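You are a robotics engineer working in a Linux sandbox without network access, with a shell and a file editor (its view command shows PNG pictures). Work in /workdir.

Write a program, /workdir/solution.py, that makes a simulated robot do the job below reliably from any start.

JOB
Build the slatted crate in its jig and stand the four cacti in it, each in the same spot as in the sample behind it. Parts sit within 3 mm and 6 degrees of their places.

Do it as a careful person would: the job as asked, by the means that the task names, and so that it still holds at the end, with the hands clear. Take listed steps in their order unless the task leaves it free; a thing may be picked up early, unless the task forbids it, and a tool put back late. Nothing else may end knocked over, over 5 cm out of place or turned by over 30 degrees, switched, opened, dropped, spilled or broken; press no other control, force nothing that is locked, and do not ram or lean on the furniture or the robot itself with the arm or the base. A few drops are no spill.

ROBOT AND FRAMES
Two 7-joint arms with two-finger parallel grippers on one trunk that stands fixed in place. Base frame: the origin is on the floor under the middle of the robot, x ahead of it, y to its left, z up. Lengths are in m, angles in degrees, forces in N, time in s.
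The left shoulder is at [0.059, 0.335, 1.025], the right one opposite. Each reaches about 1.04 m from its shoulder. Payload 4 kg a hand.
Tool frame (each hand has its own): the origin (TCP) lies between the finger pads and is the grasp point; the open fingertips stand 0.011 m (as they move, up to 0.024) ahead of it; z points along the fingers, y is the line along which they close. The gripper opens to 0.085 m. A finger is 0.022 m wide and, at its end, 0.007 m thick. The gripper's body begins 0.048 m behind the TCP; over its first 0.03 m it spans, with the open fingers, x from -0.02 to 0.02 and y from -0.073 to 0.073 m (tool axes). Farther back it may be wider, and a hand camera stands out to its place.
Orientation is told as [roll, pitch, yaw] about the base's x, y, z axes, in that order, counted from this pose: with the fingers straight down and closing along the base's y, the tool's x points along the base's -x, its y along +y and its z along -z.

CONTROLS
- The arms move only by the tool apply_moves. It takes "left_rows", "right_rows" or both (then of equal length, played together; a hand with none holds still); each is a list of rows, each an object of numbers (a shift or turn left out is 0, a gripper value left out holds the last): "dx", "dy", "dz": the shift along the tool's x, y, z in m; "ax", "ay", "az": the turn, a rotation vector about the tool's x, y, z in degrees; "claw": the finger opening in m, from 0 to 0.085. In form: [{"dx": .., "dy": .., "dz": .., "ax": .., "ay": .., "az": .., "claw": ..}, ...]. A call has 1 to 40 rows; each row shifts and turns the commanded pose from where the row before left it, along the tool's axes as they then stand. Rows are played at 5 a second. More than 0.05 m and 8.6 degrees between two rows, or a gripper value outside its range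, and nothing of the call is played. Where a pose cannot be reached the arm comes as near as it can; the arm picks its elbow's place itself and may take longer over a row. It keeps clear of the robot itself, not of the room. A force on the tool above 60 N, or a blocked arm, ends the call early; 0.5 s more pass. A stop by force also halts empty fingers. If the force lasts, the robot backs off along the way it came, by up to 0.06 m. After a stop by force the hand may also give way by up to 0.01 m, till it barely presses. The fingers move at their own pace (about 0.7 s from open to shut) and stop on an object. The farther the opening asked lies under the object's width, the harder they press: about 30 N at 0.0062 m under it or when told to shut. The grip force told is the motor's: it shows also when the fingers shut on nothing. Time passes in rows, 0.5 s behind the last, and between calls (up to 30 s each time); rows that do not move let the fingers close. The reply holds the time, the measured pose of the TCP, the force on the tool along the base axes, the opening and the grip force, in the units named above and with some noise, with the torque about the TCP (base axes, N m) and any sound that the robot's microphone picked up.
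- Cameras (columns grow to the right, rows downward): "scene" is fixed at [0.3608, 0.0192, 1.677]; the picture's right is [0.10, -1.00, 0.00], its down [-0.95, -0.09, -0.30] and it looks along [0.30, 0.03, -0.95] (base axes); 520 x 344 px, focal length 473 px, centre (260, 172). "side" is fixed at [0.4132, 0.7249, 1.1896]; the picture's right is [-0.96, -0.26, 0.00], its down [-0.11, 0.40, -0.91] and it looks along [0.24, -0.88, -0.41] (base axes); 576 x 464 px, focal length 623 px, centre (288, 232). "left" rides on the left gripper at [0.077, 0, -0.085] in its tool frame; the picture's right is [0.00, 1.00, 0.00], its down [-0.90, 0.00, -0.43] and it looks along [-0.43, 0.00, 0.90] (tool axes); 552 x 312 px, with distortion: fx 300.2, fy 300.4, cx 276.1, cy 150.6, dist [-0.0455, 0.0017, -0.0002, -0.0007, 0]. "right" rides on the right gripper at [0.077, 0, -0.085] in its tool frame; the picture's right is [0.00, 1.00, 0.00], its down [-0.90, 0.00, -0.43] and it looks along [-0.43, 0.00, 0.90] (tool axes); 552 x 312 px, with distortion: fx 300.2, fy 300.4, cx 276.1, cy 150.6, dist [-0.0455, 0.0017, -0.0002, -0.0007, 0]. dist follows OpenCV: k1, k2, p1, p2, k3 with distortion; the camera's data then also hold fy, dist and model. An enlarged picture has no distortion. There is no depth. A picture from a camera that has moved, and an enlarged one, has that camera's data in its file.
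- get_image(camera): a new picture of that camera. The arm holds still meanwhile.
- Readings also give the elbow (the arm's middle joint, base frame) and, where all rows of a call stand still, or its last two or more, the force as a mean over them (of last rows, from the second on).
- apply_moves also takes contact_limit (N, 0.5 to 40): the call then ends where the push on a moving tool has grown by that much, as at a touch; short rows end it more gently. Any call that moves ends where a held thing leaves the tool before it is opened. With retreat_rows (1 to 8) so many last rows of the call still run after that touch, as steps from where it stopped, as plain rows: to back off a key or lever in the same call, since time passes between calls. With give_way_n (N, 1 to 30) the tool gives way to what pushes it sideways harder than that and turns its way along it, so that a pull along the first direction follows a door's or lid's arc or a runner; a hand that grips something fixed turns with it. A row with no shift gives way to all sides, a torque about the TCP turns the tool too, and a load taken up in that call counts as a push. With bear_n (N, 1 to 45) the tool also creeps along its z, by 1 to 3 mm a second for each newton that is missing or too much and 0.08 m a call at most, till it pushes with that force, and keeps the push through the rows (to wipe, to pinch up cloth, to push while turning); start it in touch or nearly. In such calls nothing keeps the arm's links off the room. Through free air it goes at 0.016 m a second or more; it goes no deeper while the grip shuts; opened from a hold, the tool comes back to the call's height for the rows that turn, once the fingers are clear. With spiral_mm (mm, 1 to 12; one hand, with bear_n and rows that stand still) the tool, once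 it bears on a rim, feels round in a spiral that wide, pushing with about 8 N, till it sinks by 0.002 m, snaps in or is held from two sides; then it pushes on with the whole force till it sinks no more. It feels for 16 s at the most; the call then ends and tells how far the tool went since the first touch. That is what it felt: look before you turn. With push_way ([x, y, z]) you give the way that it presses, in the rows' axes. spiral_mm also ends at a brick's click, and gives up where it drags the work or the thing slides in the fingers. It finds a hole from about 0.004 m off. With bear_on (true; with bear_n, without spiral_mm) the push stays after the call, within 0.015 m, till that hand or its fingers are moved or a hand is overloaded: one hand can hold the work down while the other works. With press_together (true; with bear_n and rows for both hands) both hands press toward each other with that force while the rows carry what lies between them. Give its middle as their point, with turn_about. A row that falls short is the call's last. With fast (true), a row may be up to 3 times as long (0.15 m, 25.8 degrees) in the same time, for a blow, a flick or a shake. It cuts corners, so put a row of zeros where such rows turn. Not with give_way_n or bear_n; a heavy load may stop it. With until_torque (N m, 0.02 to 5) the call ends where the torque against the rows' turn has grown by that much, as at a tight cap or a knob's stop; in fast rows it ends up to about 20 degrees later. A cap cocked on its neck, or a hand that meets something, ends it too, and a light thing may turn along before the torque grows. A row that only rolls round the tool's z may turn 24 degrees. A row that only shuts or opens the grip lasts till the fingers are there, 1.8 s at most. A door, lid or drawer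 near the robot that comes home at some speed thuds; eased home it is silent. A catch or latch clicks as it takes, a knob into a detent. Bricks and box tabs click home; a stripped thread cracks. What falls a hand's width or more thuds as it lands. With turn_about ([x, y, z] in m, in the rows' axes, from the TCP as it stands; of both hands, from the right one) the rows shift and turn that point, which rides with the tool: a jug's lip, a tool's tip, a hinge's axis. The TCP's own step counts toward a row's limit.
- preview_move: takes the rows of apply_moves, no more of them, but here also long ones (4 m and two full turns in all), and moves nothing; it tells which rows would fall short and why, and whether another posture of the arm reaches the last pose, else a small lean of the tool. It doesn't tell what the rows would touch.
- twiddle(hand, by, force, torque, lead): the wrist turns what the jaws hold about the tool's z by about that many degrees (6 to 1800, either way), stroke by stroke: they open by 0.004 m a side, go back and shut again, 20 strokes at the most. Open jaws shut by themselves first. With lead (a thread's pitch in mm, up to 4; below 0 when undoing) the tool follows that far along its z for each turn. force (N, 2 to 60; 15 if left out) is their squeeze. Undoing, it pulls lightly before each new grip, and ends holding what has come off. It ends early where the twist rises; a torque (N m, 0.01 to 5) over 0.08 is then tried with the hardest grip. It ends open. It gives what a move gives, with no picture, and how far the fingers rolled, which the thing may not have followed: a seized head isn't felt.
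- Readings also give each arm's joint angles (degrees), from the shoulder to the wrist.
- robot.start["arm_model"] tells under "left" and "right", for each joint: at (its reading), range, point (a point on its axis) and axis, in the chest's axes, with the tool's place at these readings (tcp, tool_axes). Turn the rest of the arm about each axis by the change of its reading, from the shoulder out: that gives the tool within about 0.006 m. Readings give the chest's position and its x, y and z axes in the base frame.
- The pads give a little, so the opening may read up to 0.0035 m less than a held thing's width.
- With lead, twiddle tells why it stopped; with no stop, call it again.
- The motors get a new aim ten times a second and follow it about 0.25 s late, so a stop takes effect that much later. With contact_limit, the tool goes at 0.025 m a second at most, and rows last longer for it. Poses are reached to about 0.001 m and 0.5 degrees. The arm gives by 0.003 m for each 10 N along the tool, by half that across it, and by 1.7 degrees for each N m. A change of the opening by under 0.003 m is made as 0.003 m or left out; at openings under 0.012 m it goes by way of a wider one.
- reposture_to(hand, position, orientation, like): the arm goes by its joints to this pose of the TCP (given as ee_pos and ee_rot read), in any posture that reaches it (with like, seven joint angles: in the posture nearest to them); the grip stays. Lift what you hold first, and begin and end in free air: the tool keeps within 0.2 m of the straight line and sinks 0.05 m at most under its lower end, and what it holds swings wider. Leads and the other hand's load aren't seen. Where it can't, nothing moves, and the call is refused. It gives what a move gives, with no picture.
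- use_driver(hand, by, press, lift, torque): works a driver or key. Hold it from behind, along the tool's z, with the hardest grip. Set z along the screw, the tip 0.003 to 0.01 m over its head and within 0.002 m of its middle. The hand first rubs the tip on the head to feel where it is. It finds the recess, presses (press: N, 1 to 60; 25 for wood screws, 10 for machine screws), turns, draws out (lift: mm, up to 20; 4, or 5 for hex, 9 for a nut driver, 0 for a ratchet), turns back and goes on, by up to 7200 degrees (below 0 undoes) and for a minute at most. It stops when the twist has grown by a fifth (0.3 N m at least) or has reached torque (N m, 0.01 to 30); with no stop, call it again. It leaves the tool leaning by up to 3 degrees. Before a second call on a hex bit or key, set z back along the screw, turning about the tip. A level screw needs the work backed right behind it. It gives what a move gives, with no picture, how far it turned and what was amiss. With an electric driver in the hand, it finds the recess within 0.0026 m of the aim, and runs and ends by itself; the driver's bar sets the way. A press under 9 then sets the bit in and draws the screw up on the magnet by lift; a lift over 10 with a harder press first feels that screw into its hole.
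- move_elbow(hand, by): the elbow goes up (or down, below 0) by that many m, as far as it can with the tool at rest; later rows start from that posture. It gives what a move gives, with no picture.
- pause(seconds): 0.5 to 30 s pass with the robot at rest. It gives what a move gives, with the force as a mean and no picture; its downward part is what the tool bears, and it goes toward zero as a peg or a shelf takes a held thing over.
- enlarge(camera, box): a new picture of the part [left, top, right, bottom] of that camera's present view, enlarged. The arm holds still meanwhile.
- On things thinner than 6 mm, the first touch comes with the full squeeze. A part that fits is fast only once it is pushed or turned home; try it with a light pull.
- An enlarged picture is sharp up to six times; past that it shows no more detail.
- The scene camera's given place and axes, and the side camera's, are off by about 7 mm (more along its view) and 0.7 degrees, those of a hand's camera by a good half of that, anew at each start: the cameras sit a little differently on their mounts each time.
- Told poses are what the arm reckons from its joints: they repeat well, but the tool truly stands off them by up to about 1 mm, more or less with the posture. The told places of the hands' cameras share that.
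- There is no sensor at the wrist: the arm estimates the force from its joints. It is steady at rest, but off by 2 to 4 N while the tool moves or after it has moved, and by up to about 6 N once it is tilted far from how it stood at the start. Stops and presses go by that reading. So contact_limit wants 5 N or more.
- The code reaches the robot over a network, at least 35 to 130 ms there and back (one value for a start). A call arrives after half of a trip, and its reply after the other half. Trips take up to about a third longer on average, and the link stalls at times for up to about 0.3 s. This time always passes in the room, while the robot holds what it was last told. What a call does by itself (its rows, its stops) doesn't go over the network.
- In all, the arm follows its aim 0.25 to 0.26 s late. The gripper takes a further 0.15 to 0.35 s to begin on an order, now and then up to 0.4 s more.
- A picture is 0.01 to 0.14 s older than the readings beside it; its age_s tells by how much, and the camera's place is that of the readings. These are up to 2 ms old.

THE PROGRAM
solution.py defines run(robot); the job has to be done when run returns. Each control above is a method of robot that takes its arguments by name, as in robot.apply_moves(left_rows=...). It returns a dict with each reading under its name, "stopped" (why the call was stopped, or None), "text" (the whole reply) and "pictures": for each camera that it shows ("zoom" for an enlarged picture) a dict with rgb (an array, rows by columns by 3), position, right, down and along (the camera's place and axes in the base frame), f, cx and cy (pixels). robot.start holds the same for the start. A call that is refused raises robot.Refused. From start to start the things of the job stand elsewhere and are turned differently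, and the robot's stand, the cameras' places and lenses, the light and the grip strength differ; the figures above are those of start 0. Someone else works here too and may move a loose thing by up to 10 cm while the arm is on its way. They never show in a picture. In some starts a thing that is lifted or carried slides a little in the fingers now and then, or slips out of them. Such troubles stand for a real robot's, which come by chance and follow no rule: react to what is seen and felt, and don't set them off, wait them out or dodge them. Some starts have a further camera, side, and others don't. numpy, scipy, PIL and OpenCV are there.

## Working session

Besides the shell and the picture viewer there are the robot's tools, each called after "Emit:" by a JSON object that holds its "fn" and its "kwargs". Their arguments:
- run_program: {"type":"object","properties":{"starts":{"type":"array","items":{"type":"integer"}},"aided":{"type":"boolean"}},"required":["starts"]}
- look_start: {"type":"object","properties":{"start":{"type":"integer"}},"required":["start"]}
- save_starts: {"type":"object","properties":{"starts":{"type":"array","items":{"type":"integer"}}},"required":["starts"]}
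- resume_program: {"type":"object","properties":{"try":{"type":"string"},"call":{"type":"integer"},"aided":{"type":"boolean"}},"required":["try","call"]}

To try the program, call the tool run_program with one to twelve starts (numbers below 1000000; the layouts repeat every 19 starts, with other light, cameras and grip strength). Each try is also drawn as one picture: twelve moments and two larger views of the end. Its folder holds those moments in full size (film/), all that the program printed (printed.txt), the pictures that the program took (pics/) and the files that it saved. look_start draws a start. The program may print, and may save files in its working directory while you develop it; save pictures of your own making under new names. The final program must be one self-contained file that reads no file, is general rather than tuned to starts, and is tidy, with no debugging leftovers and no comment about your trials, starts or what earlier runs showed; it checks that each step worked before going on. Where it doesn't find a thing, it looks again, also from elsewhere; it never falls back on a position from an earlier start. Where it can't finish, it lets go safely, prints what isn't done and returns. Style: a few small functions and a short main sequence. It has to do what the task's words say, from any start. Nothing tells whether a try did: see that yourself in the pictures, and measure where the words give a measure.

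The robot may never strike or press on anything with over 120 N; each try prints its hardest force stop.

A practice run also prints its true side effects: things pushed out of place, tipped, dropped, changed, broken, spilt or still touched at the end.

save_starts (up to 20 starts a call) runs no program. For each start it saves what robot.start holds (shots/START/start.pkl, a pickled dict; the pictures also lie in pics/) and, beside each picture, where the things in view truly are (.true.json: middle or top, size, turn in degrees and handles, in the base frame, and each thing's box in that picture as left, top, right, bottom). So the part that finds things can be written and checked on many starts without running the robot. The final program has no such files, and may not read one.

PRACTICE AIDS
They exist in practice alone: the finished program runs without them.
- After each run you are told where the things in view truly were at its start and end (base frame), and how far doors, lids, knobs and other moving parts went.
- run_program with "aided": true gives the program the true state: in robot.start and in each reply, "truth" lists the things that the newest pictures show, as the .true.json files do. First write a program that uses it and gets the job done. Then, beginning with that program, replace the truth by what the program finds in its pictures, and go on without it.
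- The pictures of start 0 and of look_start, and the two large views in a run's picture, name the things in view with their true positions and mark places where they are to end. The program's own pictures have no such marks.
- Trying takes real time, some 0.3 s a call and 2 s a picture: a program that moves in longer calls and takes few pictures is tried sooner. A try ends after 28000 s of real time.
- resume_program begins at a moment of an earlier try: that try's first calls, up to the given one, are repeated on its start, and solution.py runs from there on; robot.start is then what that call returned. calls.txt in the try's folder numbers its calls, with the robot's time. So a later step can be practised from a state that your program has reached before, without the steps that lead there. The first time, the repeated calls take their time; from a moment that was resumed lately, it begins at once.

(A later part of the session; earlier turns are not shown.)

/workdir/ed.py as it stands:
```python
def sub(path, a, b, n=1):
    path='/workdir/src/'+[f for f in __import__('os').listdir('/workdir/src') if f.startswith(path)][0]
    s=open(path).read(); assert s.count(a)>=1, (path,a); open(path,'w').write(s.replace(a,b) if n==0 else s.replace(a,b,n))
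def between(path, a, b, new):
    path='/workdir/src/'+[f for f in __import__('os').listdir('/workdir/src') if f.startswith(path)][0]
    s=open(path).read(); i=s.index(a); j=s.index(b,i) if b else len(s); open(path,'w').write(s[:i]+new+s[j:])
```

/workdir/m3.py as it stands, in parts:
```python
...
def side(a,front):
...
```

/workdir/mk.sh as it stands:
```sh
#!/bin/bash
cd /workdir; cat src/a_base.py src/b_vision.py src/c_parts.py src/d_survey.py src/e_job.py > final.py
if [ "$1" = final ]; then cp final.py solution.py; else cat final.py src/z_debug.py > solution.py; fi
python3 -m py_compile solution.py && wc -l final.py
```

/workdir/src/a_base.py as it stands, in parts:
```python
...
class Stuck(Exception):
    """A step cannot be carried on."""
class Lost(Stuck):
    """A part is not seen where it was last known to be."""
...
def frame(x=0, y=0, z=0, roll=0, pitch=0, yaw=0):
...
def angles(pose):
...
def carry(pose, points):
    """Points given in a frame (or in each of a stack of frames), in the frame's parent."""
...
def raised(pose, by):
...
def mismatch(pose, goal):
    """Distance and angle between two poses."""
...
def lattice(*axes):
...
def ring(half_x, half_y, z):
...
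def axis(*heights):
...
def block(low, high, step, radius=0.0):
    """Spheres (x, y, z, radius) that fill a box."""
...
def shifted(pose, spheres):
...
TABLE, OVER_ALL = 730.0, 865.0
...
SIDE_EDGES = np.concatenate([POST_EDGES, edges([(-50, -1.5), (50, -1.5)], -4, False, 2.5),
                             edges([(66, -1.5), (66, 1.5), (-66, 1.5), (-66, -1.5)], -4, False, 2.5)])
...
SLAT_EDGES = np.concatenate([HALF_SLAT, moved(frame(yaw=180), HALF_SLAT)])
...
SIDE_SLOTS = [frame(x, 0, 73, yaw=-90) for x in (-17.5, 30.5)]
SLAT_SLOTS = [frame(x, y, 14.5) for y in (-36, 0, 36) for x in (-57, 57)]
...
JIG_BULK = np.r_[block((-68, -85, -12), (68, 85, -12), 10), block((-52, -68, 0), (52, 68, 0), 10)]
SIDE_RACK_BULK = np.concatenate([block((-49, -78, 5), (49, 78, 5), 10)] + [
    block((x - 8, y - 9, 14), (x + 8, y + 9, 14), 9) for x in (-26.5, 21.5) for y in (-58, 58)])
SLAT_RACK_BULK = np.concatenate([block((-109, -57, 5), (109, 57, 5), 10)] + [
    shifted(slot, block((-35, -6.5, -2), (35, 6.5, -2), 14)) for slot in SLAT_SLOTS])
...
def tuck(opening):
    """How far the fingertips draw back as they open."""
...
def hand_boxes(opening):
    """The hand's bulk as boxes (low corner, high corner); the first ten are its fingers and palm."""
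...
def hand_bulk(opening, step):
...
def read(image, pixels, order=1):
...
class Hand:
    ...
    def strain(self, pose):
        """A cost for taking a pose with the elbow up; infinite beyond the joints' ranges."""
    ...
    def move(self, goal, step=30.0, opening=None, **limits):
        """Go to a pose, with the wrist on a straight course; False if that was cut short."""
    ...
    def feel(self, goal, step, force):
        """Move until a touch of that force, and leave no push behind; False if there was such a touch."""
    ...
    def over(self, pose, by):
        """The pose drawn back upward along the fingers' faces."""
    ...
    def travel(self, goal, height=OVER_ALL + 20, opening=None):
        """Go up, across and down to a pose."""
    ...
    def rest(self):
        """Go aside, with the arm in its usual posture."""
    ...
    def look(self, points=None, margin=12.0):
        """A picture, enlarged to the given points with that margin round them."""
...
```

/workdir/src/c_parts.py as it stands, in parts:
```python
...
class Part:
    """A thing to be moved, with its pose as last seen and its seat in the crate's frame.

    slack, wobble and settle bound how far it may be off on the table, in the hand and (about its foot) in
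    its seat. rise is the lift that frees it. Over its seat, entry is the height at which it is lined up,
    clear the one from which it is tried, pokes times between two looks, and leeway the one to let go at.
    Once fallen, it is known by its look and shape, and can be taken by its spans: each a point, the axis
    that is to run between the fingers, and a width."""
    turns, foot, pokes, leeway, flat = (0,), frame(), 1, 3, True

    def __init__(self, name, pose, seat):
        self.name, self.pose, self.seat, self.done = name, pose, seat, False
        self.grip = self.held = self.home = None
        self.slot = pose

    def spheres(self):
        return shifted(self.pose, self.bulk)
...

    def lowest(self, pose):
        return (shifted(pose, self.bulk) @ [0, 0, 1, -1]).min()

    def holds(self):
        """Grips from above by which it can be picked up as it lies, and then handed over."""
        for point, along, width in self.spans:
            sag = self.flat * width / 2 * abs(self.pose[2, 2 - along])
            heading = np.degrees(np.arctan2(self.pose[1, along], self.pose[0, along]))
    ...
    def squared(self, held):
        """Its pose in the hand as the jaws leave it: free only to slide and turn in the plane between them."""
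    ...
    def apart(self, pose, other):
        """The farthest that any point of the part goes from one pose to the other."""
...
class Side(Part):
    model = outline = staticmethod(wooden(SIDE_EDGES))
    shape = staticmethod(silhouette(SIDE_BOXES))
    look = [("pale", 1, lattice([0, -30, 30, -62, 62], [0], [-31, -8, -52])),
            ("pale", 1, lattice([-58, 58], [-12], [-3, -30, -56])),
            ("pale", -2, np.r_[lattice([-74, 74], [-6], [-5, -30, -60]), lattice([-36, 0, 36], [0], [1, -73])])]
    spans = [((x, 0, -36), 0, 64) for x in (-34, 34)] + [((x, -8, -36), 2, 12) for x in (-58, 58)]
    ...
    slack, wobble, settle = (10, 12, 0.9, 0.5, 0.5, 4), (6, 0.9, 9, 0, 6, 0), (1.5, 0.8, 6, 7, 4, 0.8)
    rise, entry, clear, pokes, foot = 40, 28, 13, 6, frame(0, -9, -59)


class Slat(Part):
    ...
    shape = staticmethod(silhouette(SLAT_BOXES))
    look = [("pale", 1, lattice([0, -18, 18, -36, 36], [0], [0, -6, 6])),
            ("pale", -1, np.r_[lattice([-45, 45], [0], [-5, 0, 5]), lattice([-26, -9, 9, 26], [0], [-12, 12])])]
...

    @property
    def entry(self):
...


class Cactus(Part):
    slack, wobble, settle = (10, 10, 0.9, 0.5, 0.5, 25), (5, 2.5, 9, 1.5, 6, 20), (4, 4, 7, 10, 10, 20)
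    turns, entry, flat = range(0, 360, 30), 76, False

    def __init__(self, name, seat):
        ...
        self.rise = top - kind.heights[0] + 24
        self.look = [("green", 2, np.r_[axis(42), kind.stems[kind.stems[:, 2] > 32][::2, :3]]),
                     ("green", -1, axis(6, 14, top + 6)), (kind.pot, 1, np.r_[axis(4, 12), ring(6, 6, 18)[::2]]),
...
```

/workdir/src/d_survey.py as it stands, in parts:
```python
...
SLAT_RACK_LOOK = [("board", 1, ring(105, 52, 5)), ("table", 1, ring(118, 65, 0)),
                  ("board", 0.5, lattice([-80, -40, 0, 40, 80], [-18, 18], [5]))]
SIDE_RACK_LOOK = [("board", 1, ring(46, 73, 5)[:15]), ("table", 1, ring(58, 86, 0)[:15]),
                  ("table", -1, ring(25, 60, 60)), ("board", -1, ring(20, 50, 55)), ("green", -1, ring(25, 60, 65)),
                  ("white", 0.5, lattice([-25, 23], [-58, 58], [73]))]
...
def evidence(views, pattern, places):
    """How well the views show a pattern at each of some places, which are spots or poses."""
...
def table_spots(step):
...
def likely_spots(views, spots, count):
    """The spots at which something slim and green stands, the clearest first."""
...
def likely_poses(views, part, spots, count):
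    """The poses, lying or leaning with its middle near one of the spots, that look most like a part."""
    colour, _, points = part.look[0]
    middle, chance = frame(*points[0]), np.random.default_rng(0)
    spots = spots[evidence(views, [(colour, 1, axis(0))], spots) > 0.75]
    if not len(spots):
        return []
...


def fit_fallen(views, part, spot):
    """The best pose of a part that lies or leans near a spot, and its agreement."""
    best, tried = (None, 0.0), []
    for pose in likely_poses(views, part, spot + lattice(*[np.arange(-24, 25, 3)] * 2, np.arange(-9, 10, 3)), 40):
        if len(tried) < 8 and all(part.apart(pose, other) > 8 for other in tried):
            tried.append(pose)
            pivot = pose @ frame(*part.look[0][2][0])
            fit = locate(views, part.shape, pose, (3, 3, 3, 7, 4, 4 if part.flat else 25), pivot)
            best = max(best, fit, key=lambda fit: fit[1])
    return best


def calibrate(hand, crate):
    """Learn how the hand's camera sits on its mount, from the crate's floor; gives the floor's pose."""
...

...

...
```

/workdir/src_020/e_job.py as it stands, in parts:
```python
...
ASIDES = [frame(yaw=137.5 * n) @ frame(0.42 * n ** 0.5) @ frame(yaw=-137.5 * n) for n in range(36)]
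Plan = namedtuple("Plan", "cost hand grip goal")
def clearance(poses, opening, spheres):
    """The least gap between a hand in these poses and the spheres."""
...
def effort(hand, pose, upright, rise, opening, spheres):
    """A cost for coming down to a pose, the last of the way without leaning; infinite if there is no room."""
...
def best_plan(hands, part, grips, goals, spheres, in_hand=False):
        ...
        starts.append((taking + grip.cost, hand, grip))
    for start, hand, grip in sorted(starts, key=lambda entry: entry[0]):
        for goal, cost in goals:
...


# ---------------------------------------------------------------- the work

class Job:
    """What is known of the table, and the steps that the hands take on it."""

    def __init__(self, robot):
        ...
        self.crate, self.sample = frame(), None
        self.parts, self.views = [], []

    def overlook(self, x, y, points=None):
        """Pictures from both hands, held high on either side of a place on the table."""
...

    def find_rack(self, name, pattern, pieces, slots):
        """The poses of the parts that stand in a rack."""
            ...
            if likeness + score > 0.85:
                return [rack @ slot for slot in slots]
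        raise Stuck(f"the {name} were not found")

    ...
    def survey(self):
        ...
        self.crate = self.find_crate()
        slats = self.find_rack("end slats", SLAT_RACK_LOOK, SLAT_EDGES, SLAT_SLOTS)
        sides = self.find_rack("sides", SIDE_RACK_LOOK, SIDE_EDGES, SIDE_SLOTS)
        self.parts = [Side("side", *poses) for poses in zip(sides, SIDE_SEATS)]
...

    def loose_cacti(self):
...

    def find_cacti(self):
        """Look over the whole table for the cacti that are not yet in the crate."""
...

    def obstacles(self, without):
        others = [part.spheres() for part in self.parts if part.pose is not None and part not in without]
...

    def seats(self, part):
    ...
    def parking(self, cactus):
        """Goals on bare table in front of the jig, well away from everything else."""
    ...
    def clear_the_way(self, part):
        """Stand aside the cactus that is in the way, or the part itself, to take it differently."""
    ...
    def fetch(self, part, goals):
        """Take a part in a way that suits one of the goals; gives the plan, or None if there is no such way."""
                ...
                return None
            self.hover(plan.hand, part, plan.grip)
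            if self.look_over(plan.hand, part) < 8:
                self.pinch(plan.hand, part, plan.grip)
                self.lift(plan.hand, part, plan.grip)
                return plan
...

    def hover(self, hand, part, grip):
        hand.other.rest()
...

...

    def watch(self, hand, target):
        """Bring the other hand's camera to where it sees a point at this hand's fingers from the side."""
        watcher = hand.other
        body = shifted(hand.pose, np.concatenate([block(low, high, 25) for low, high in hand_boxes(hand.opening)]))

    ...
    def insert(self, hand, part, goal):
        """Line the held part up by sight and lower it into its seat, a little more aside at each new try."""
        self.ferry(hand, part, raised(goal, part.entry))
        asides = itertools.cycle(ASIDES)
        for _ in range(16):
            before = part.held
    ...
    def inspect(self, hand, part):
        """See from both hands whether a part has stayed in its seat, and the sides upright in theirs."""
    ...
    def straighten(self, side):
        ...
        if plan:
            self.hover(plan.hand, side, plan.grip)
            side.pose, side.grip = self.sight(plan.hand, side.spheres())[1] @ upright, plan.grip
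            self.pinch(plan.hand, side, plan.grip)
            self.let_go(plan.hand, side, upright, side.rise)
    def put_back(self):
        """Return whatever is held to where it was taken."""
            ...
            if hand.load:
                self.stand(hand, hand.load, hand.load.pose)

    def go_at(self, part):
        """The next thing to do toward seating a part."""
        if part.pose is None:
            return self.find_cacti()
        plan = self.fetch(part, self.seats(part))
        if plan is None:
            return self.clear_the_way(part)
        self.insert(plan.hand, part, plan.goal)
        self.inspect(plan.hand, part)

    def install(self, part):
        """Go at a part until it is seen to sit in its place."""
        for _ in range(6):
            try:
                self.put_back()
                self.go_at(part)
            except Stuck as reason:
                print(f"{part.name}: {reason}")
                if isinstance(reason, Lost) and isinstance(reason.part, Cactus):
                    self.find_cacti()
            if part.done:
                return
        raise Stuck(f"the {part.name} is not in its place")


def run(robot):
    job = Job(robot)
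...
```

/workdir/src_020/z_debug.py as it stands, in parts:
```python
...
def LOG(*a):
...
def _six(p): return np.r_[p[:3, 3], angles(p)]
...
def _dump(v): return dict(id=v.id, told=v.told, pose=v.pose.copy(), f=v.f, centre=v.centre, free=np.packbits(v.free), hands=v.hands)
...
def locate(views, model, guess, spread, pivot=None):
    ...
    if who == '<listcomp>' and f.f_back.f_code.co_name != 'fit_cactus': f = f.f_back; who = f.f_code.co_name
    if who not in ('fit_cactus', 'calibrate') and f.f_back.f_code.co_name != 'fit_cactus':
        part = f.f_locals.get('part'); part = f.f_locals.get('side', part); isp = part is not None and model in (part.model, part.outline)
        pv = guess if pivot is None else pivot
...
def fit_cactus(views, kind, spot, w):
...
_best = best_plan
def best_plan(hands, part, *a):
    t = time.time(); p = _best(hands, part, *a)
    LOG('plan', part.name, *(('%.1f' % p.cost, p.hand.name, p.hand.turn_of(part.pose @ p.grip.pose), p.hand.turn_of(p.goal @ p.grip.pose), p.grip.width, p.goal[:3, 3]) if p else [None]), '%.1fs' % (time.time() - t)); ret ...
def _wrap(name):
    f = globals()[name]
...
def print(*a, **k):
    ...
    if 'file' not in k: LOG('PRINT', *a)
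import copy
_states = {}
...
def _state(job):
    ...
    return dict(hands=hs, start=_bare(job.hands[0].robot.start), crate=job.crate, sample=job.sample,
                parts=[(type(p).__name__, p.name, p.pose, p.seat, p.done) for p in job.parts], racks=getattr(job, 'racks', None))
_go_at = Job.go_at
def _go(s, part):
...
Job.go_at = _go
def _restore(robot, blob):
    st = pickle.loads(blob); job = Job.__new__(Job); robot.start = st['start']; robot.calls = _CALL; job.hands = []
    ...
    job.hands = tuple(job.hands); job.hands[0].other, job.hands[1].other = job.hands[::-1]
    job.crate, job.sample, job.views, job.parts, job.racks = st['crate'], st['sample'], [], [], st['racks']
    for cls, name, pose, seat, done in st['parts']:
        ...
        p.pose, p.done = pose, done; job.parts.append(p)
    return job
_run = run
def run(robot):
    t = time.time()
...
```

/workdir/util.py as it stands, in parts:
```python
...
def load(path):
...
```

View /workdir/v/a.png

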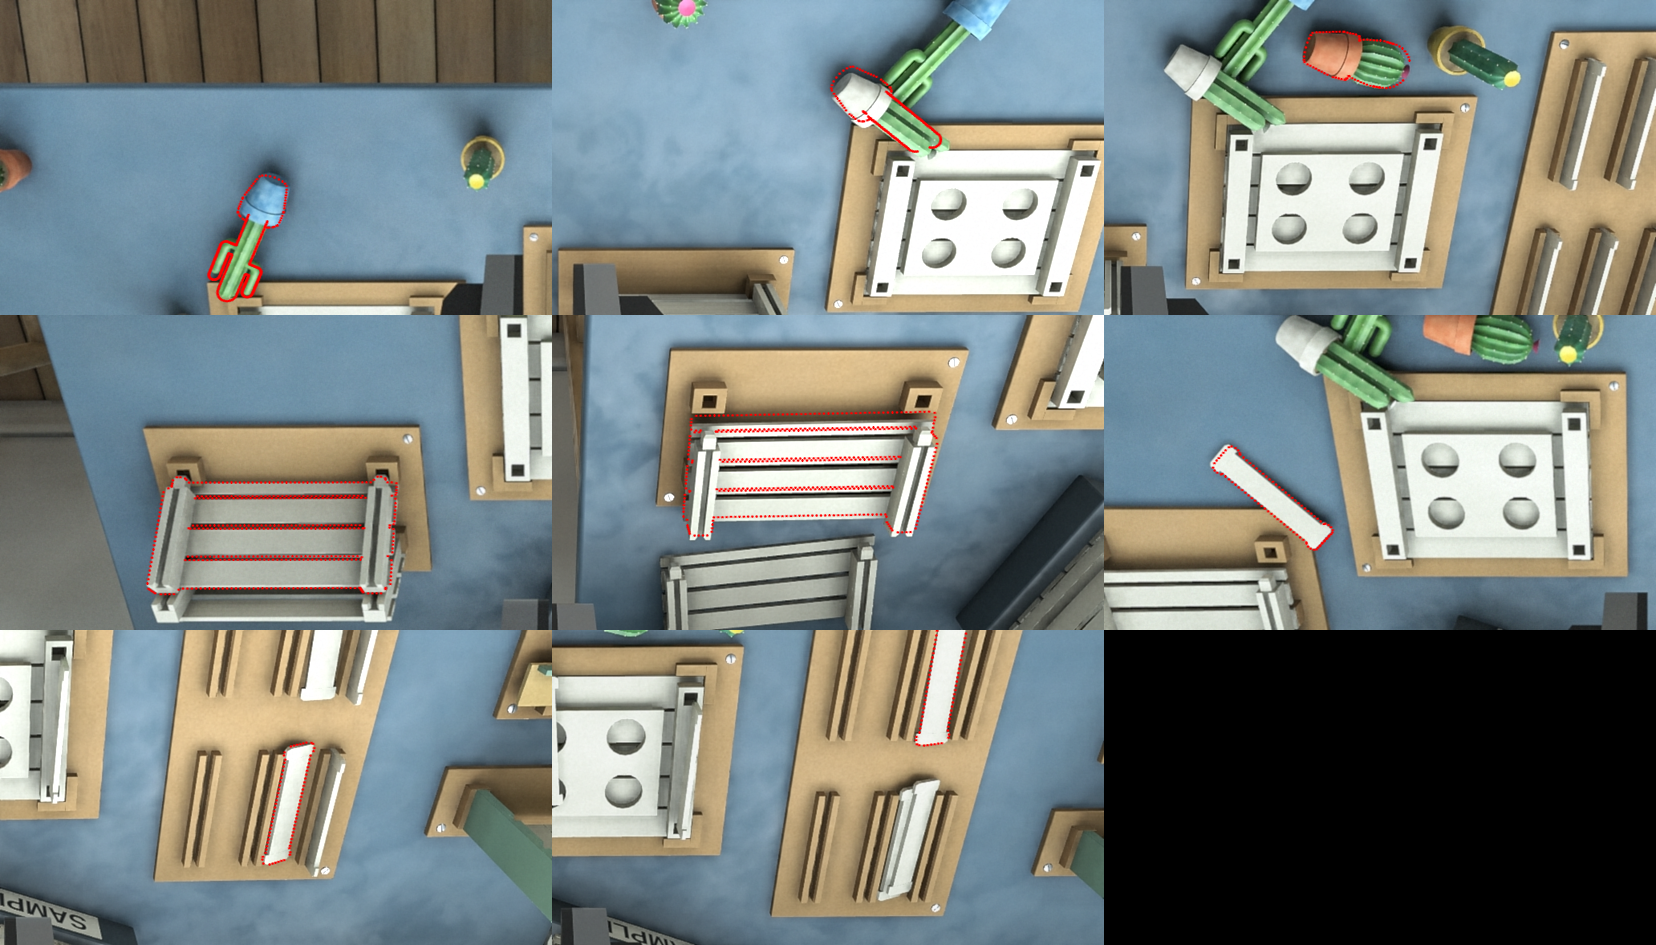

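```bash
cd /workdir && python3 - <<'E'
from ed import *
between('d','def fit_fallen(','def calibrate(','''def fit_fallen(views, part, spot):
    """The best pose of a part that lies or leans near a spot, and its agreement with each view by itself."""
    best, tried = (None, 0.0), []
    for pose in likely_poses(views, part, spot + lattice(*[np.arange(-24, 25, 3)] * 2, np.arange(-9, 10, 3)), 40):
        if len(tried) < 8 and all(part.apart(pose, other) > 8 for other in tried):
            tried.append(pose)
            pose, _ = locate(views, part.shape, pose, (3, 3, 3, 7, 4, 4 if part.flat else 25), pose @ part.middle)
            fits = [locate([view], part.shape, pose, (5, 5, 0, 0, 0, 2), frame(*spot)) for view in views]
            best = max(best, (pose, np.mean([score for _, score in fits])), key=lambda fit: fit[1])
    return best


''')
sub('d','''    colour, _, points = part.look[0]
    middle, chance = frame(*points[0]), np.random.default_rng(0)
    spots = spots[evidence(views, [(colour, 1, axis(0))], spots) > 0.75]
''','''    chance, middle = np.random.default_rng(0), part.middle
    spots = spots[evidence(views, [(part.look[0][0], 1, axis(0))], spots) > 0.75]
''')
sub('c','turns, foot, pokes, leeway, flat = (0,), frame(), 1, 3, True','turns, foot, middle, pokes, leeway, flat = (0,), frame(), frame(), 1, 3, True')
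sub('c','rise, entry, clear, pokes, foot = 40, 28, 13, 6, frame(0, -9, -59)','rise, entry, clear, pokes, foot, middle = 40, 28, 13, 6, frame(0, -9, -59), frame(z=-31)')
sub('c','turns, entry, flat = range(0, 360, 30), 76, False','turns, entry, middle, flat = range(0, 360, 30), 76, frame(z=42), False')
sub('c','np.r_[axis(42), kind.stems[kind.stems[:, 2] > 32][::2, :3]]','kind.stems[kind.stems[:, 2] > 32][::2, :3]')
sub('c','''[("pale", 1, lattice([0, -30, 30, -62, 62], [0], [-31, -8, -52])),''','''[("pale", 1, lattice([-62, -30, 0, 30, 62], [0], [-52, -31, -8])),''')
sub('c','lattice([0, -18, 18, -36, 36], [0], [0, -6, 6])','lattice([-36, -18, 0, 18, 36], [0], [-6, 0, 6])')
sub('c','''    def lowest(self, pose):
        return (shifted(pose, self.bulk) @ [0, 0, 1, -1]).min()
''','''    def lowest(self, pose):
        return (shifted(pose, self.bulk) @ [0, 0, 1, -1]).min()

    def resting(self, pose):
        """The pose, lifted as far as it reaches into the table."""
        return raised(pose, max(TABLE - self.lowest(pose), 0))
''')

# ---- planning
between('e','def best_plan(','''    for start, hand, grip in sorted''','''def best_plan(hands, part, grips, goals, spheres, handed=False):
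    """The easiest way to take a part and bring it to one of the goals (pairs of pose and cost), if any."""
    best, starts = Plan(np.inf, None, None, None), []
    for hand, grip in itertools.product(hands, grips):
        taking = 0 if handed else effort(hand, part.pose @ grip.pose, 10, part.rise, grip.wide, spheres)
        starts.append((taking + grip.cost, hand, grip))
''')
sub('e','''

# ---------------------------------------------------------------- the work
''','''

def meeting(giver, hold, grip, place):
    """The easiest pose for a part to pass from a hold of one hand to a grip of the other, and its cost."""
    a, b = hold.pose[:3, 2], grip.pose[:3, 2]
    y, z = giver.side * (a - b) / norm(a - b), (a + b) / norm(a + b)
    fork = frame(*grip.pose[:3, 3])
    fork[:3, :3] = np.column_stack([np.cross(y, z), y, z])
    poses = [frame(*place, 0, pitch, yaw) @ inv(fork) for pitch in (-10, -25) for yaw in (0, -25, 25)]
    costs = [giver.strain(pose @ hold.pose) + giver.other.strain(pose @ grip.pose) for pose in poses]
    return poses[np.argmin(costs)], min(costs) + abs(a @ b) * 3


def passing_grips(giver, part, hold, place):
    """The grips by which the other hand can take a part out of a hold."""
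    body = shifted(raised(hold.pose, 2 * TABLE), hand_bulk(hold.wide, 7))
    for grip in part.grips:
        grip = grip._replace(wide=grip.width + 22)
        if -0.3 < hold.pose[:3, 2] @ grip.pose[:3, 2] < 0.35:
            gap = clearance([raised(grip.pose, 2 * TABLE + by) for by in (0, 25, 60)], grip.wide, body)
            if gap > 5:
                yield grip._replace(cost=grip.cost + max(15 - gap, 0) + meeting(giver, hold, grip, place)[1])


def best_rescue(hands, part, goals, spheres, fixtures, place):
    """The easiest hand and hold to pick up a fallen part, with a plan for the other hand to go on; or None."""
    starts = []
    for hand, hold in itertools.product(hands, part.holds()):
        pose = raised(part.pose @ hold.pose, hold.short)
        if clearance([pose], hold.wide, part.spheres()) > 0.5:
            starts.append((hold.cost + effort(hand, pose, 10, 30, hold.wide, np.r_[spheres, fixtures]), hand, hold))
    for cost, hand, hold in sorted(starts, key=lambda entry: entry[0])[:12]:
        if cost < np.inf:
            plan = best_plan([hand.other], part, passing_grips(hand, part, hold, place), goals, spheres, handed=True)
            if plan:
                return hand, hold, plan
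    return None


# ---------------------------------------------------------------- the work
''')
sub('e','self.parts, self.views = [], []','self.parts, self.views, self.fixtures = [], [], []')
sub('e','def find_rack(self, name, pattern, pieces, slots):','def find_rack(self, name, pattern, pieces, slots, bulk):')
sub('e','''                return [rack @ slot for slot in slots]''','''                self.fixtures.append(shifted(rack, bulk))
                return [rack @ slot for slot in slots]''')
sub('e','''        slats = self.find_rack("end slats", SLAT_RACK_LOOK, SLAT_EDGES, SLAT_SLOTS)
        sides = self.find_rack("sides", SIDE_RACK_LOOK, SIDE_EDGES, SIDE_SLOTS)''','''        self.fixtures = [shifted(self.crate, JIG_BULK)]
        slats = self.find_rack("end slats", SLAT_RACK_LOOK, SLAT_EDGES, SLAT_SLOTS, SLAT_RACK_BULK)
        sides = self.find_rack("sides", SIDE_RACK_LOOK, SIDE_EDGES, SIDE_SLOTS, SIDE_RACK_BULK)''')
between('e','    def find_cacti(','    def obstacles(','''    def scan(self):
        """Take pictures of the whole table; gives spots all over it, but for the crate and the sample."""
        self.views = self.overlook(860, self.crate[1, 3] - 50) + self.overlook(640, self.crate[1, 3] - 50)
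        spots = table_spots(3)
        for box in (self.sample, self.crate):
            spots = spots[(np.abs(carry(inv(box), spots)[:, :2]) > [58, 72]).any(axis=1)]
        return spots

    def find_cacti(self):
        """Look over the whole table for the cacti that are not yet in the crate, standing or fallen."""
        spots, missing = self.scan(), self.loose_cacti()
        for spot in likely_spots(self.views, spots, len(missing) + 4):
            if missing:
                views = self.overlook(*spot[:2], spot + lattice([-8, 8], [-8, 8], [0, 95]))
                fits = [(*fit_cactus(views, cactus.kind, spot, 10), cactus) for cactus in missing]
                pose, score, cactus = max(fits, key=lambda fit: fit[1])
                if score > 0.47:
                    cactus.pose = pose
                    missing.remove(cactus)
        for cactus in missing:
            self.find_fallen(cactus, spots)

    def find_fallen(self, part, spots):
        """Look for a part that lies or leans at one of the spots; True if it is found."""
        spots = (spots[spots[:, 0] < 930][::2, None] + axis(*range(2, 45, 6))).reshape(-1, 3)
        others = [other.spheres() for other in self.parts if other.pose is not None and other.tilt > 20]
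        tried = [spheres[:, :3].mean(axis=0) for spheres in others if part.flat and part.tilt < 20]
        middles = (np.reshape(likely_poses(self.views, part, spots, 80), (-1, 4, 4)) @ part.middle)[:, :3, 3]
        for spot in middles:
            if len(tried) < 6 and all(norm(spot - other) > 25 for other in tried):
                tried.append(spot)
                reach = norm(shifted(inv(part.middle), part.bulk)[:, :3], axis=1).max() + 10
                pose, score = fit_fallen(self.overlook(*spot[:2], spot + ring(reach, reach, 0)), part, spot)
                if score > 0.5:
                    part.pose = part.resting(pose)
                    return True
        return False

    def search(self, part):
        """Look for a lost part; a wooden one that has not fallen anywhere is next looked for in its rack."""
        if isinstance(part, Cactus):
            self.find_cacti()
        elif not self.find_fallen(part, self.scan()):
            part.pose = part.slot

''')
between('e','    def hover(','    def watch(','''    def rescue(self, part):
        """Pick up a fallen part and pass it to the other hand; gives that hand's plan, or None if there is none."""
        place, fixtures = carry(self.crate, [(-60, -130, 180)])[0], np.concatenate(self.fixtures)
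        for _ in range(4):
            rescue = best_rescue(self.hands, part, self.seats(part), self.obstacles([part]), fixtures, place)
            if rescue is None:
                return None
            hand, hold, plan = rescue
            self.hover(hand, part, hold, 40)
            if self.look_over(hand, part) < 4:
                self.pinch(hand, part, hold, 40)
                self.lift(hand, part, hold, 40)
                self.hand_over(hand, part, plan.grip, meeting(hand, hold, plan.grip, place)[0])
                return plan
        raise Lost(part, "it cannot be made out clearly")

    def hand_over(self, giver, part, grip, pose):
        """Pass the held part to the other hand, at that pose."""
        taker, home = giver.other, self.parking(part)
        for hand, goal, opening in ((giver, pose @ inv(part.held), None), (taker, pose @ grip.pose, grip.wide)):
            start = hand.over(goal, 70 * (hand is taker))
            if not (hand.travel(hand.hanging(start), opening=opening) and hand.move(start, 20)):
                raise Stuck("the hands cannot be brought together")
        part.pose = giver.pose @ part.held
        try:
            self.pinch(taker, part, grip, 70)
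            giver.grip(part.grip.loose)
            taker.load, part.grip, part.held = part, grip, inv(grip.pose)
            part.home = part.resting(home[0][0]) if home else part.slot
            giver.move(giver.aim @ frame(z=60), 8)
        finally:
            part.pose = part.home
            for hand in (giver, taker) if taker.load else (taker, giver):
                hand.move(hand.hanging(hand.aim), 20)

    def hover(self, hand, part, grip, rise):
        hand.other.rest()
        if not hand.travel(hand.over(part.pose @ grip.pose, rise), opening=grip.wide):
            raise Stuck("the hand was stopped on its way")
        if abs(hand.opening - grip.wide) > 3:
            hand.grip(grip.wide)

    def look_over(self, hand, part):
        """Correct a part's pose from the hand above it; gives how far off it was."""
        view = hand.look(part.spheres()[:, :3], 20)
        if part.tilt < 10:
            pose, score = locate([view], part.model, part.pose, part.slack)
        else:
            pivot = frame(*(part.pose @ part.middle)[:3, 3])
            pose, _ = locate([view], part.shape, part.pose, (10, 10, 0, 0, 0, 6), pivot)
            pose, score = locate([view], part.shape, pose, (2, 2, 4, 2, 2, 1), pivot)
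        if score < 0.4:
            raise Lost(part, "it is not where it was seen")
        shift, turn = mismatch(pose @ part.middle, part.pose @ part.middle)
        part.pose = pose if part.tilt < 10 else part.resting(pose)
        return max(shift, turn / 3)

    def pinch(self, hand, part, grip, rise):
        """Come down by touch and shut the fingers on a part."""
        goal = part.pose @ grip.pose
        hand.move(hand.over(goal, rise), 5)
        free = hand.feel(goal, 4, 8)
        if free or hand.pose[2, 3] - goal[2, 3] < grip.short:
            if not free:
                hand.move(raised(hand.aim, tuck(grip.wide) - tuck(grip.width)))
            hand.grip(max(grip.width - 8, 0))
            if 0.45 * grip.width < hand.opening < grip.width + 4:
                return
            hand.grip(grip.wide)
        hand.move(hand.over(goal, rise), 8)
        raise Stuck("the fingers did not get hold of it")

    def lift(self, hand, part, grip, rise):
        hand.load, part.grip, part.home = part, grip, part.pose
        part.held = part.squared(inv(hand.pose) @ part.pose)
        hand.move(hand.over(hand.aim, 10), 2.5)
        hand.move(hand.over(part.pose @ grip.pose, rise), 5)

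    def ferry(self, hand, part, pose):
        """Carry the held part to a pose, passing over everything on the table."""
        hanging = hand.pose[2, 3] - part.lowest(hand.pose @ part.held)
        if not hand.travel(hand.over(pose @ inv(part.held), 0), OVER_ALL + hanging):
            raise Stuck("the hand was stopped on its way")

    def let_go(self, hand, part, pose, rise):
        hand.grip(part.grip.loose)
        part.pose = pose
        hand.move(hand.over(hand.aim, rise), 8)

    def stand(self, hand, part, goal):
        """Set the held part down by touch alone."""
        self.ferry(hand, part, raised(goal, part.rise))
        hand.feel(raised(goal, -3) @ inv(part.held), 3, 6)
        self.let_go(hand, part, goal, part.rise)

''')
sub('e','''            self.hover(plan.hand, part, plan.grip)
            if self.look_over(plan.hand, part) < 8:
                self.pinch(plan.hand, part, plan.grip)
                self.lift(plan.hand, part, plan.grip)''','''            self.hover(plan.hand, part, plan.grip, part.rise)
            if self.look_over(plan.hand, part) < 8:
                self.pinch(plan.hand, part, plan.grip, part.rise)
                self.lift(plan.hand, part, plan.grip, part.rise)''')
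sub('e','self.hover(plan.hand, side, plan.grip)','self.hover(plan.hand, side, plan.grip, side.rise)')
sub('e','self.pinch(plan.hand, side, plan.grip)','self.pinch(plan.hand, side, plan.grip, side.rise)')
sub('e','np.concatenate([block(low, high, 25) for low, high in hand_boxes(hand.opening)])','hand_bulk(hand.opening, 25)')
sub('e','''        asides = itertools.cycle(ASIDES)
''','''        part.pose, asides = goal, itertools.cycle(ASIDES)
''')
sub('e','self.stand(hand, hand.load, hand.load.pose)','self.stand(hand, hand.load, hand.load.home)')
between('e','    def go_at(','def run(','''    def go_at(self, part):
        """The next thing to do toward seating a part."""
        if part.pose is None:
            raise Lost(part, "it has not been found")
        plan = self.rescue(part) if part.tilt > 55 else self.fetch(part, self.seats(part))
        if plan is None:
            return self.clear_the_way(part)
        self.insert(plan.hand, part, plan.goal)
        self.inspect(plan.hand, part)

    def install(self, part):
        """Go at a part until it is seen to sit in its place."""
        for _ in range(10):
            try:
                self.put_back()
                self.go_at(part)
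            except Stuck as reason:
                print(f"{part.name}: {reason}")
                if isinstance(reason, Lost):
                    self.search(reason.part)
            if part.done:
                return
        raise Stuck(f"the {part.name} is not in its place")


''')
sub('z',"racks=getattr(job, 'racks', None))","fixtures=job.fixtures)")
sub('z',"job.parts, job.racks = st['crate'], st['sample'], [], [], st['racks']","job.parts, job.fixtures = st['crate'], st['sample'], [], [], st.get('fixtures')")
sub('z',"    return job\n","""    if job.fixtures is None:
        y = job.crate[1, 3]; job.fixtures = [shifted(job.crate, JIG_BULK), shifted(frame(683, y + 185, TABLE), SLAT_RACK_BULK), shifted(frame(752, y - 195, TABLE), SIDE_RACK_BULK)]
    return job
""")
sub('z',"def best_plan(hands, part, *a):\n    t = time.time(); p = _best(hands, part, *a)","def best_plan(hands, part, *a, **k):\n    t = time.time(); p = _best(hands, part, *a, **k)")
sub('z',"def _wrap(name):","""_resc = best_rescue
def best_rescue(hands, part, goals, spheres, fixtures, place):
    t = time.time(); r = _resc(hands, part, goals, spheres, fixtures, place)
    if r:
        m = meeting(r[0], r[1], r[2].grip, place)[0]
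        LOG('rescue', r[0].name, 'w', r[1].width, _six(part.pose @ r[1].pose), 'meet', _six(m @ r[1].pose), _six(m @ r[2].grip.pose), '%.1fs' % (time.time() - t))
    else: LOG('rescue None')
    return r
_ff = fit_fallen
def fit_fallen(views, part, spot):
    p, s = _ff(views, part, spot); LOG('fallen', [v.id for v in views], part.name, spot, None if p is None else _six(p), '%.2f' % s)
    _extra.append(dict(name=part.name, spot=spot, pose=p, views=[_dump(v) for v in views], truth=_truth.get('now'))); return p, s
def _wrap(name):""")
sub('z',"if who not in ('fit_cactus', 'calibrate') and f.f_back.f_code.co_name != 'fit_cactus':","if who not in ('fit_cactus', 'calibrate', 'fit_fallen') and f.f_back.f_code.co_name != 'fit_cactus':")
sub('z',"model in (part.model, part.outline)","model in (part.model, part.outline, part.shape)")
E
./mk.sh; python3 t35.py 023:3 0 1 3 4 5 6 9 | cut -c1-150
cat > t36.py <<'E'
# offline rescue planning for random lying poses
import sys
from rv import *
exec(open('src/z_debug.py').read().split('import copy')[1].split('_go_at =')[0].join(['import copy','']))
S=open('src/z_debug.py').read(); exec(S[S.index('def _restore'):S.index('_run = run')]); _CALL=0
class Rb: pass
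blob=pickle.load(open('runs/021_start3/rec.pkl','rb'))['states'][122]
rng=np.random.default_rng(int(sys.argv[1]))
for k in range(int(sys.argv[2])):
    job=_restore(Rb(),blob); i=[0,1,2,3,8,9,10,11][k%8]; part=job.parts[i]
    for j,p in enumerate(job.parts[:i]): p.pose,p.done=job.crate@p.seat,True
    while 1:
        pose=frame(rng.uniform(530,860),rng.uniform(-250,300),600,rng.choice([90,-90]),0,rng.uniform(0,360))@frame(yaw=rng.choice(part.turns))@inv(part.middle)
        part.pose=part.resting(pose); O=np.r_[job.obstacles([part]),np.concatenate(job.fixtures)]
        if norm(O[:,None,:2]-part.spheres()[None,:,:2],axis=2).min()>12: break
    place=carry(job.crate,[(-60,-130,180)])[0]; t=time.time()
    r=best_rescue(job.hands,part,job.seats(part),job.obstacles([part]),np.concatenate(job.fixtures),place)
    s='%d %s %s %.1fs '%(i,part.name[:7],np.round((part.pose@part.middle)[:2,3]),time.time()-t)
    if r:
        m=meeting(r[0],r[1],r[2].grip,place)[0]; print(s,r[0].name,r[1].width,np.round(angles(part.pose@r[1].pose)),np.round(angles(m@r[1].pose)),np.round(angles(m@r[2].grip.pose)),'%.1f'%r[2].cost)
    else: print(s,None,np.round(angles(part.pose)))
E
python3 t36.py 0 24
```

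```text
1355 final.py
0 saguaro cactus 1.0s true [([578, 6, 743], 92)]
     [565.   6. 749.] 0.91 -> [574.8   1.9 747.6] [ -94.   -5. -117.] 0.59 low 733.6 6.7s
1 cluster cactus 0.9s true [([605, -9, 746], 84)]
     [600. -11. 746.] 0.91 -> [603.9 -12.7 749.8] [-65.  82. -11.] 0.7 low 735.8 7.2s
     [615.   8. 751.] 0.9 -> [604.3 -10.3 745.6] [-79.  70. -23.] 0.59 low 731.6 7.5s
3 barrel cactus 0.6s true [([584, 67, 743], 93)]
     [582.  69. 757.] 0.73 -> [584.2  66.2 754.9] [-58. -75. -44.] 0.85 low 739.8 2.7s
4 side 0.7s true [([747, -135, 771], 37), ([777, -135, 770], 6)]
     [ 724. -193.  762.] 0.67 -> [ 749.1 -178.9  756.7] [116.   6. 167.] 0.13 low 729.1 5.3s
     [723. -75. 767.] 0.65 -> [749.5 -95.4 766.2] [-73.  -4. 165.] 0.18 low 745.4 5.1s
     [924.  26. 708.] 0.62 None
5 side 0.7s true [([770, -135, 752], 90), ([863, -139, 738], 90)]
     [747. -76. 752.] 0.85 -> [ 755.2 -126.8  761.3] [86. 32. 70.] 0.38 low 719.4 5.2s
     [ 742. -197.  763.] 0.83 -> [ 773.5 -158.6  736.6] [ 67. -17. 102.] 0.29 low 700.6 5.5s
     [835. -81. 733.] 0.8 -> [815.1 -88.7 728.6] [ 75. -11. -11.] 0.16 low 701.8 5.1s
6 end slat 0.6s true [([689, -73, 735], 95)]
     [708. -45. 740.] 0.79 -> [689.4 -76.8 732.6] [-96.  -5.  45.] 0.84 low 727.3 1.5s
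     [ 666. -105.  736.] 0.79 -> [691.2 -75.  732.7] [-96.  -5.  45.] 0.88 low 727.0 1.4s
     [786. 200. 757.] 0.73 -> [773.3 200.8 748.8] [ -64.   -5. -116.] 0.09 low 741.0 0.8s
9 end slat 0.6s true [([629, 263, 736], 90), ([689, -73, 735], 95), ([737, 260, 740], 112)]
     [698. 253. 746.] 0.84 -> [738.1 258.1 743.7] [113.  -0. 179.] 0.99 low 739.2 1.4s
     [770. 264. 746.] 0.83 -> [738.2 258.1 743.7] [113.  -0. 179.] 0.99 low 739.2 1.5s
     [656. -92. 737.] 0.82 None
(1656, 945) [(552, 315), (552, 315), (552, 315), (552, 315), (552, 315), (552, 315)]
0 side [858. 272.] 0.1s  None [ 90.   0. -87.]
1 side [552. -61.] 2.0s  right 64 [  0.   0. -12.] [ -42.   20. -169.] [-45. -10.  -0.] 9.4
2 end sla [ 605. -181.] 0.4s  right 80 [   0.    0. -166.] [-17. -43. 104.] [-45. -10.  -0.] 0.5
3 end sla [578. -26.] 1.4s  None [ 90.   0. 148.]
8 barrel  [801. -22.] 10.1s  None [ 90. -30. -61.]
9 column  [ 650. -207.] 4.5s  right 27 [  0.   0. 145.] [ -7. -47.  91.] [ 39.  31. 157.] 0.7
10 cluster [550. -41.] 9.0s  left 27 [   0.   12. -115.] [ 13. -42. -99.] [ 11.  43. -85.] 3.0
11 saguaro [858. -76.] 0.7s  right 27 [ -9.  24. 156.] [ 17.  43. -75.] [  15.  -44. -101.] 1.7
0 side [ 554. -240.] 0.5s  right 64 [   0.    0. -151.] [ -42.   20. -169.] [ 45.  10. 180.] 10.4
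1 side [ 561. -247.] 0.5s  right 12 [ 0.  0. 87.] [ -4. -46.  86.] [ 45.  10. 180.] 1.6
2 end sla [855. 210.] 0.0s  None [-90.   0. -80.]
3 end sla [ 593. -185.] 0.4s  right 80 [  0.   0. -88.] [-19. -42. 108.] [-45. -10.  -0.] 0.5
8 barrel  [ 602. -209.] 4.4s  right 27 [  0.   0. -72.] [-14. -44. 100.] [-45. -10.   0.] 8.9
9 column  [627. -98.] 4.3s  right 27 [   0.    0. -140.] [  6.  46. -91.] [ 45.  10. 180.] 0.8
10 cluster [642. -83.] 1.7s  right 27 [  0.   0. -74.] [-14. -44. 100.] [-17.  43.  76.] 2.6
11 saguaro [ 841. -106.] 1.2s  right 27 [-18.   0.  94.] [ -7. -48.  91.] [ 37.  32. 154.] 1.0
0 side [ 586. -168.] 0.5s  right 12 [  0.   0. 134.] [ -9. -45.  93.] [ 45.  10. 180.] 0.3
1 side [ 555. -245.] 0.9s  right 64 [  0.   0. 144.] [ -42.   20. -169.] [-45. -10.  -0.] 10.7
2 end sla [ 850. -211.] 0.0s  None [ 90.   0. -79.]
3 end sla [573. -49.] 2.0s  left 19 [  0.  12. 137.] [-47.   1.  10.] [ -44.   18. -172.] 11.0
8 barrel  [ 844. -233.] 3.5s  right 25 [ 18.   0. -66.] [-14. -44. 100.] [-45. -12.  -2.] 14.2
9 column  [ 639. -115.] 3.6s  left 27 [  0. -12.  -9.] [  6. -45. -89.] [-34. -31. 133.] 1.3
10 cluster [ 579. -202.] 1.4s  right 27 [  0.   0. 175.] [-14. -44. 100.] [ 45.  12. 178.] 2.3
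11 saguaro [ 806. -242.] 1.3s  right 27 [ -0. -12. -11.] [  8.  42. -89.] [ 28.  34. 145.] 1.6<string>:46: UserWarning: Gimbal lock detected. Setting third angle to zero since it is not possible to uniquely determine all angles.
```

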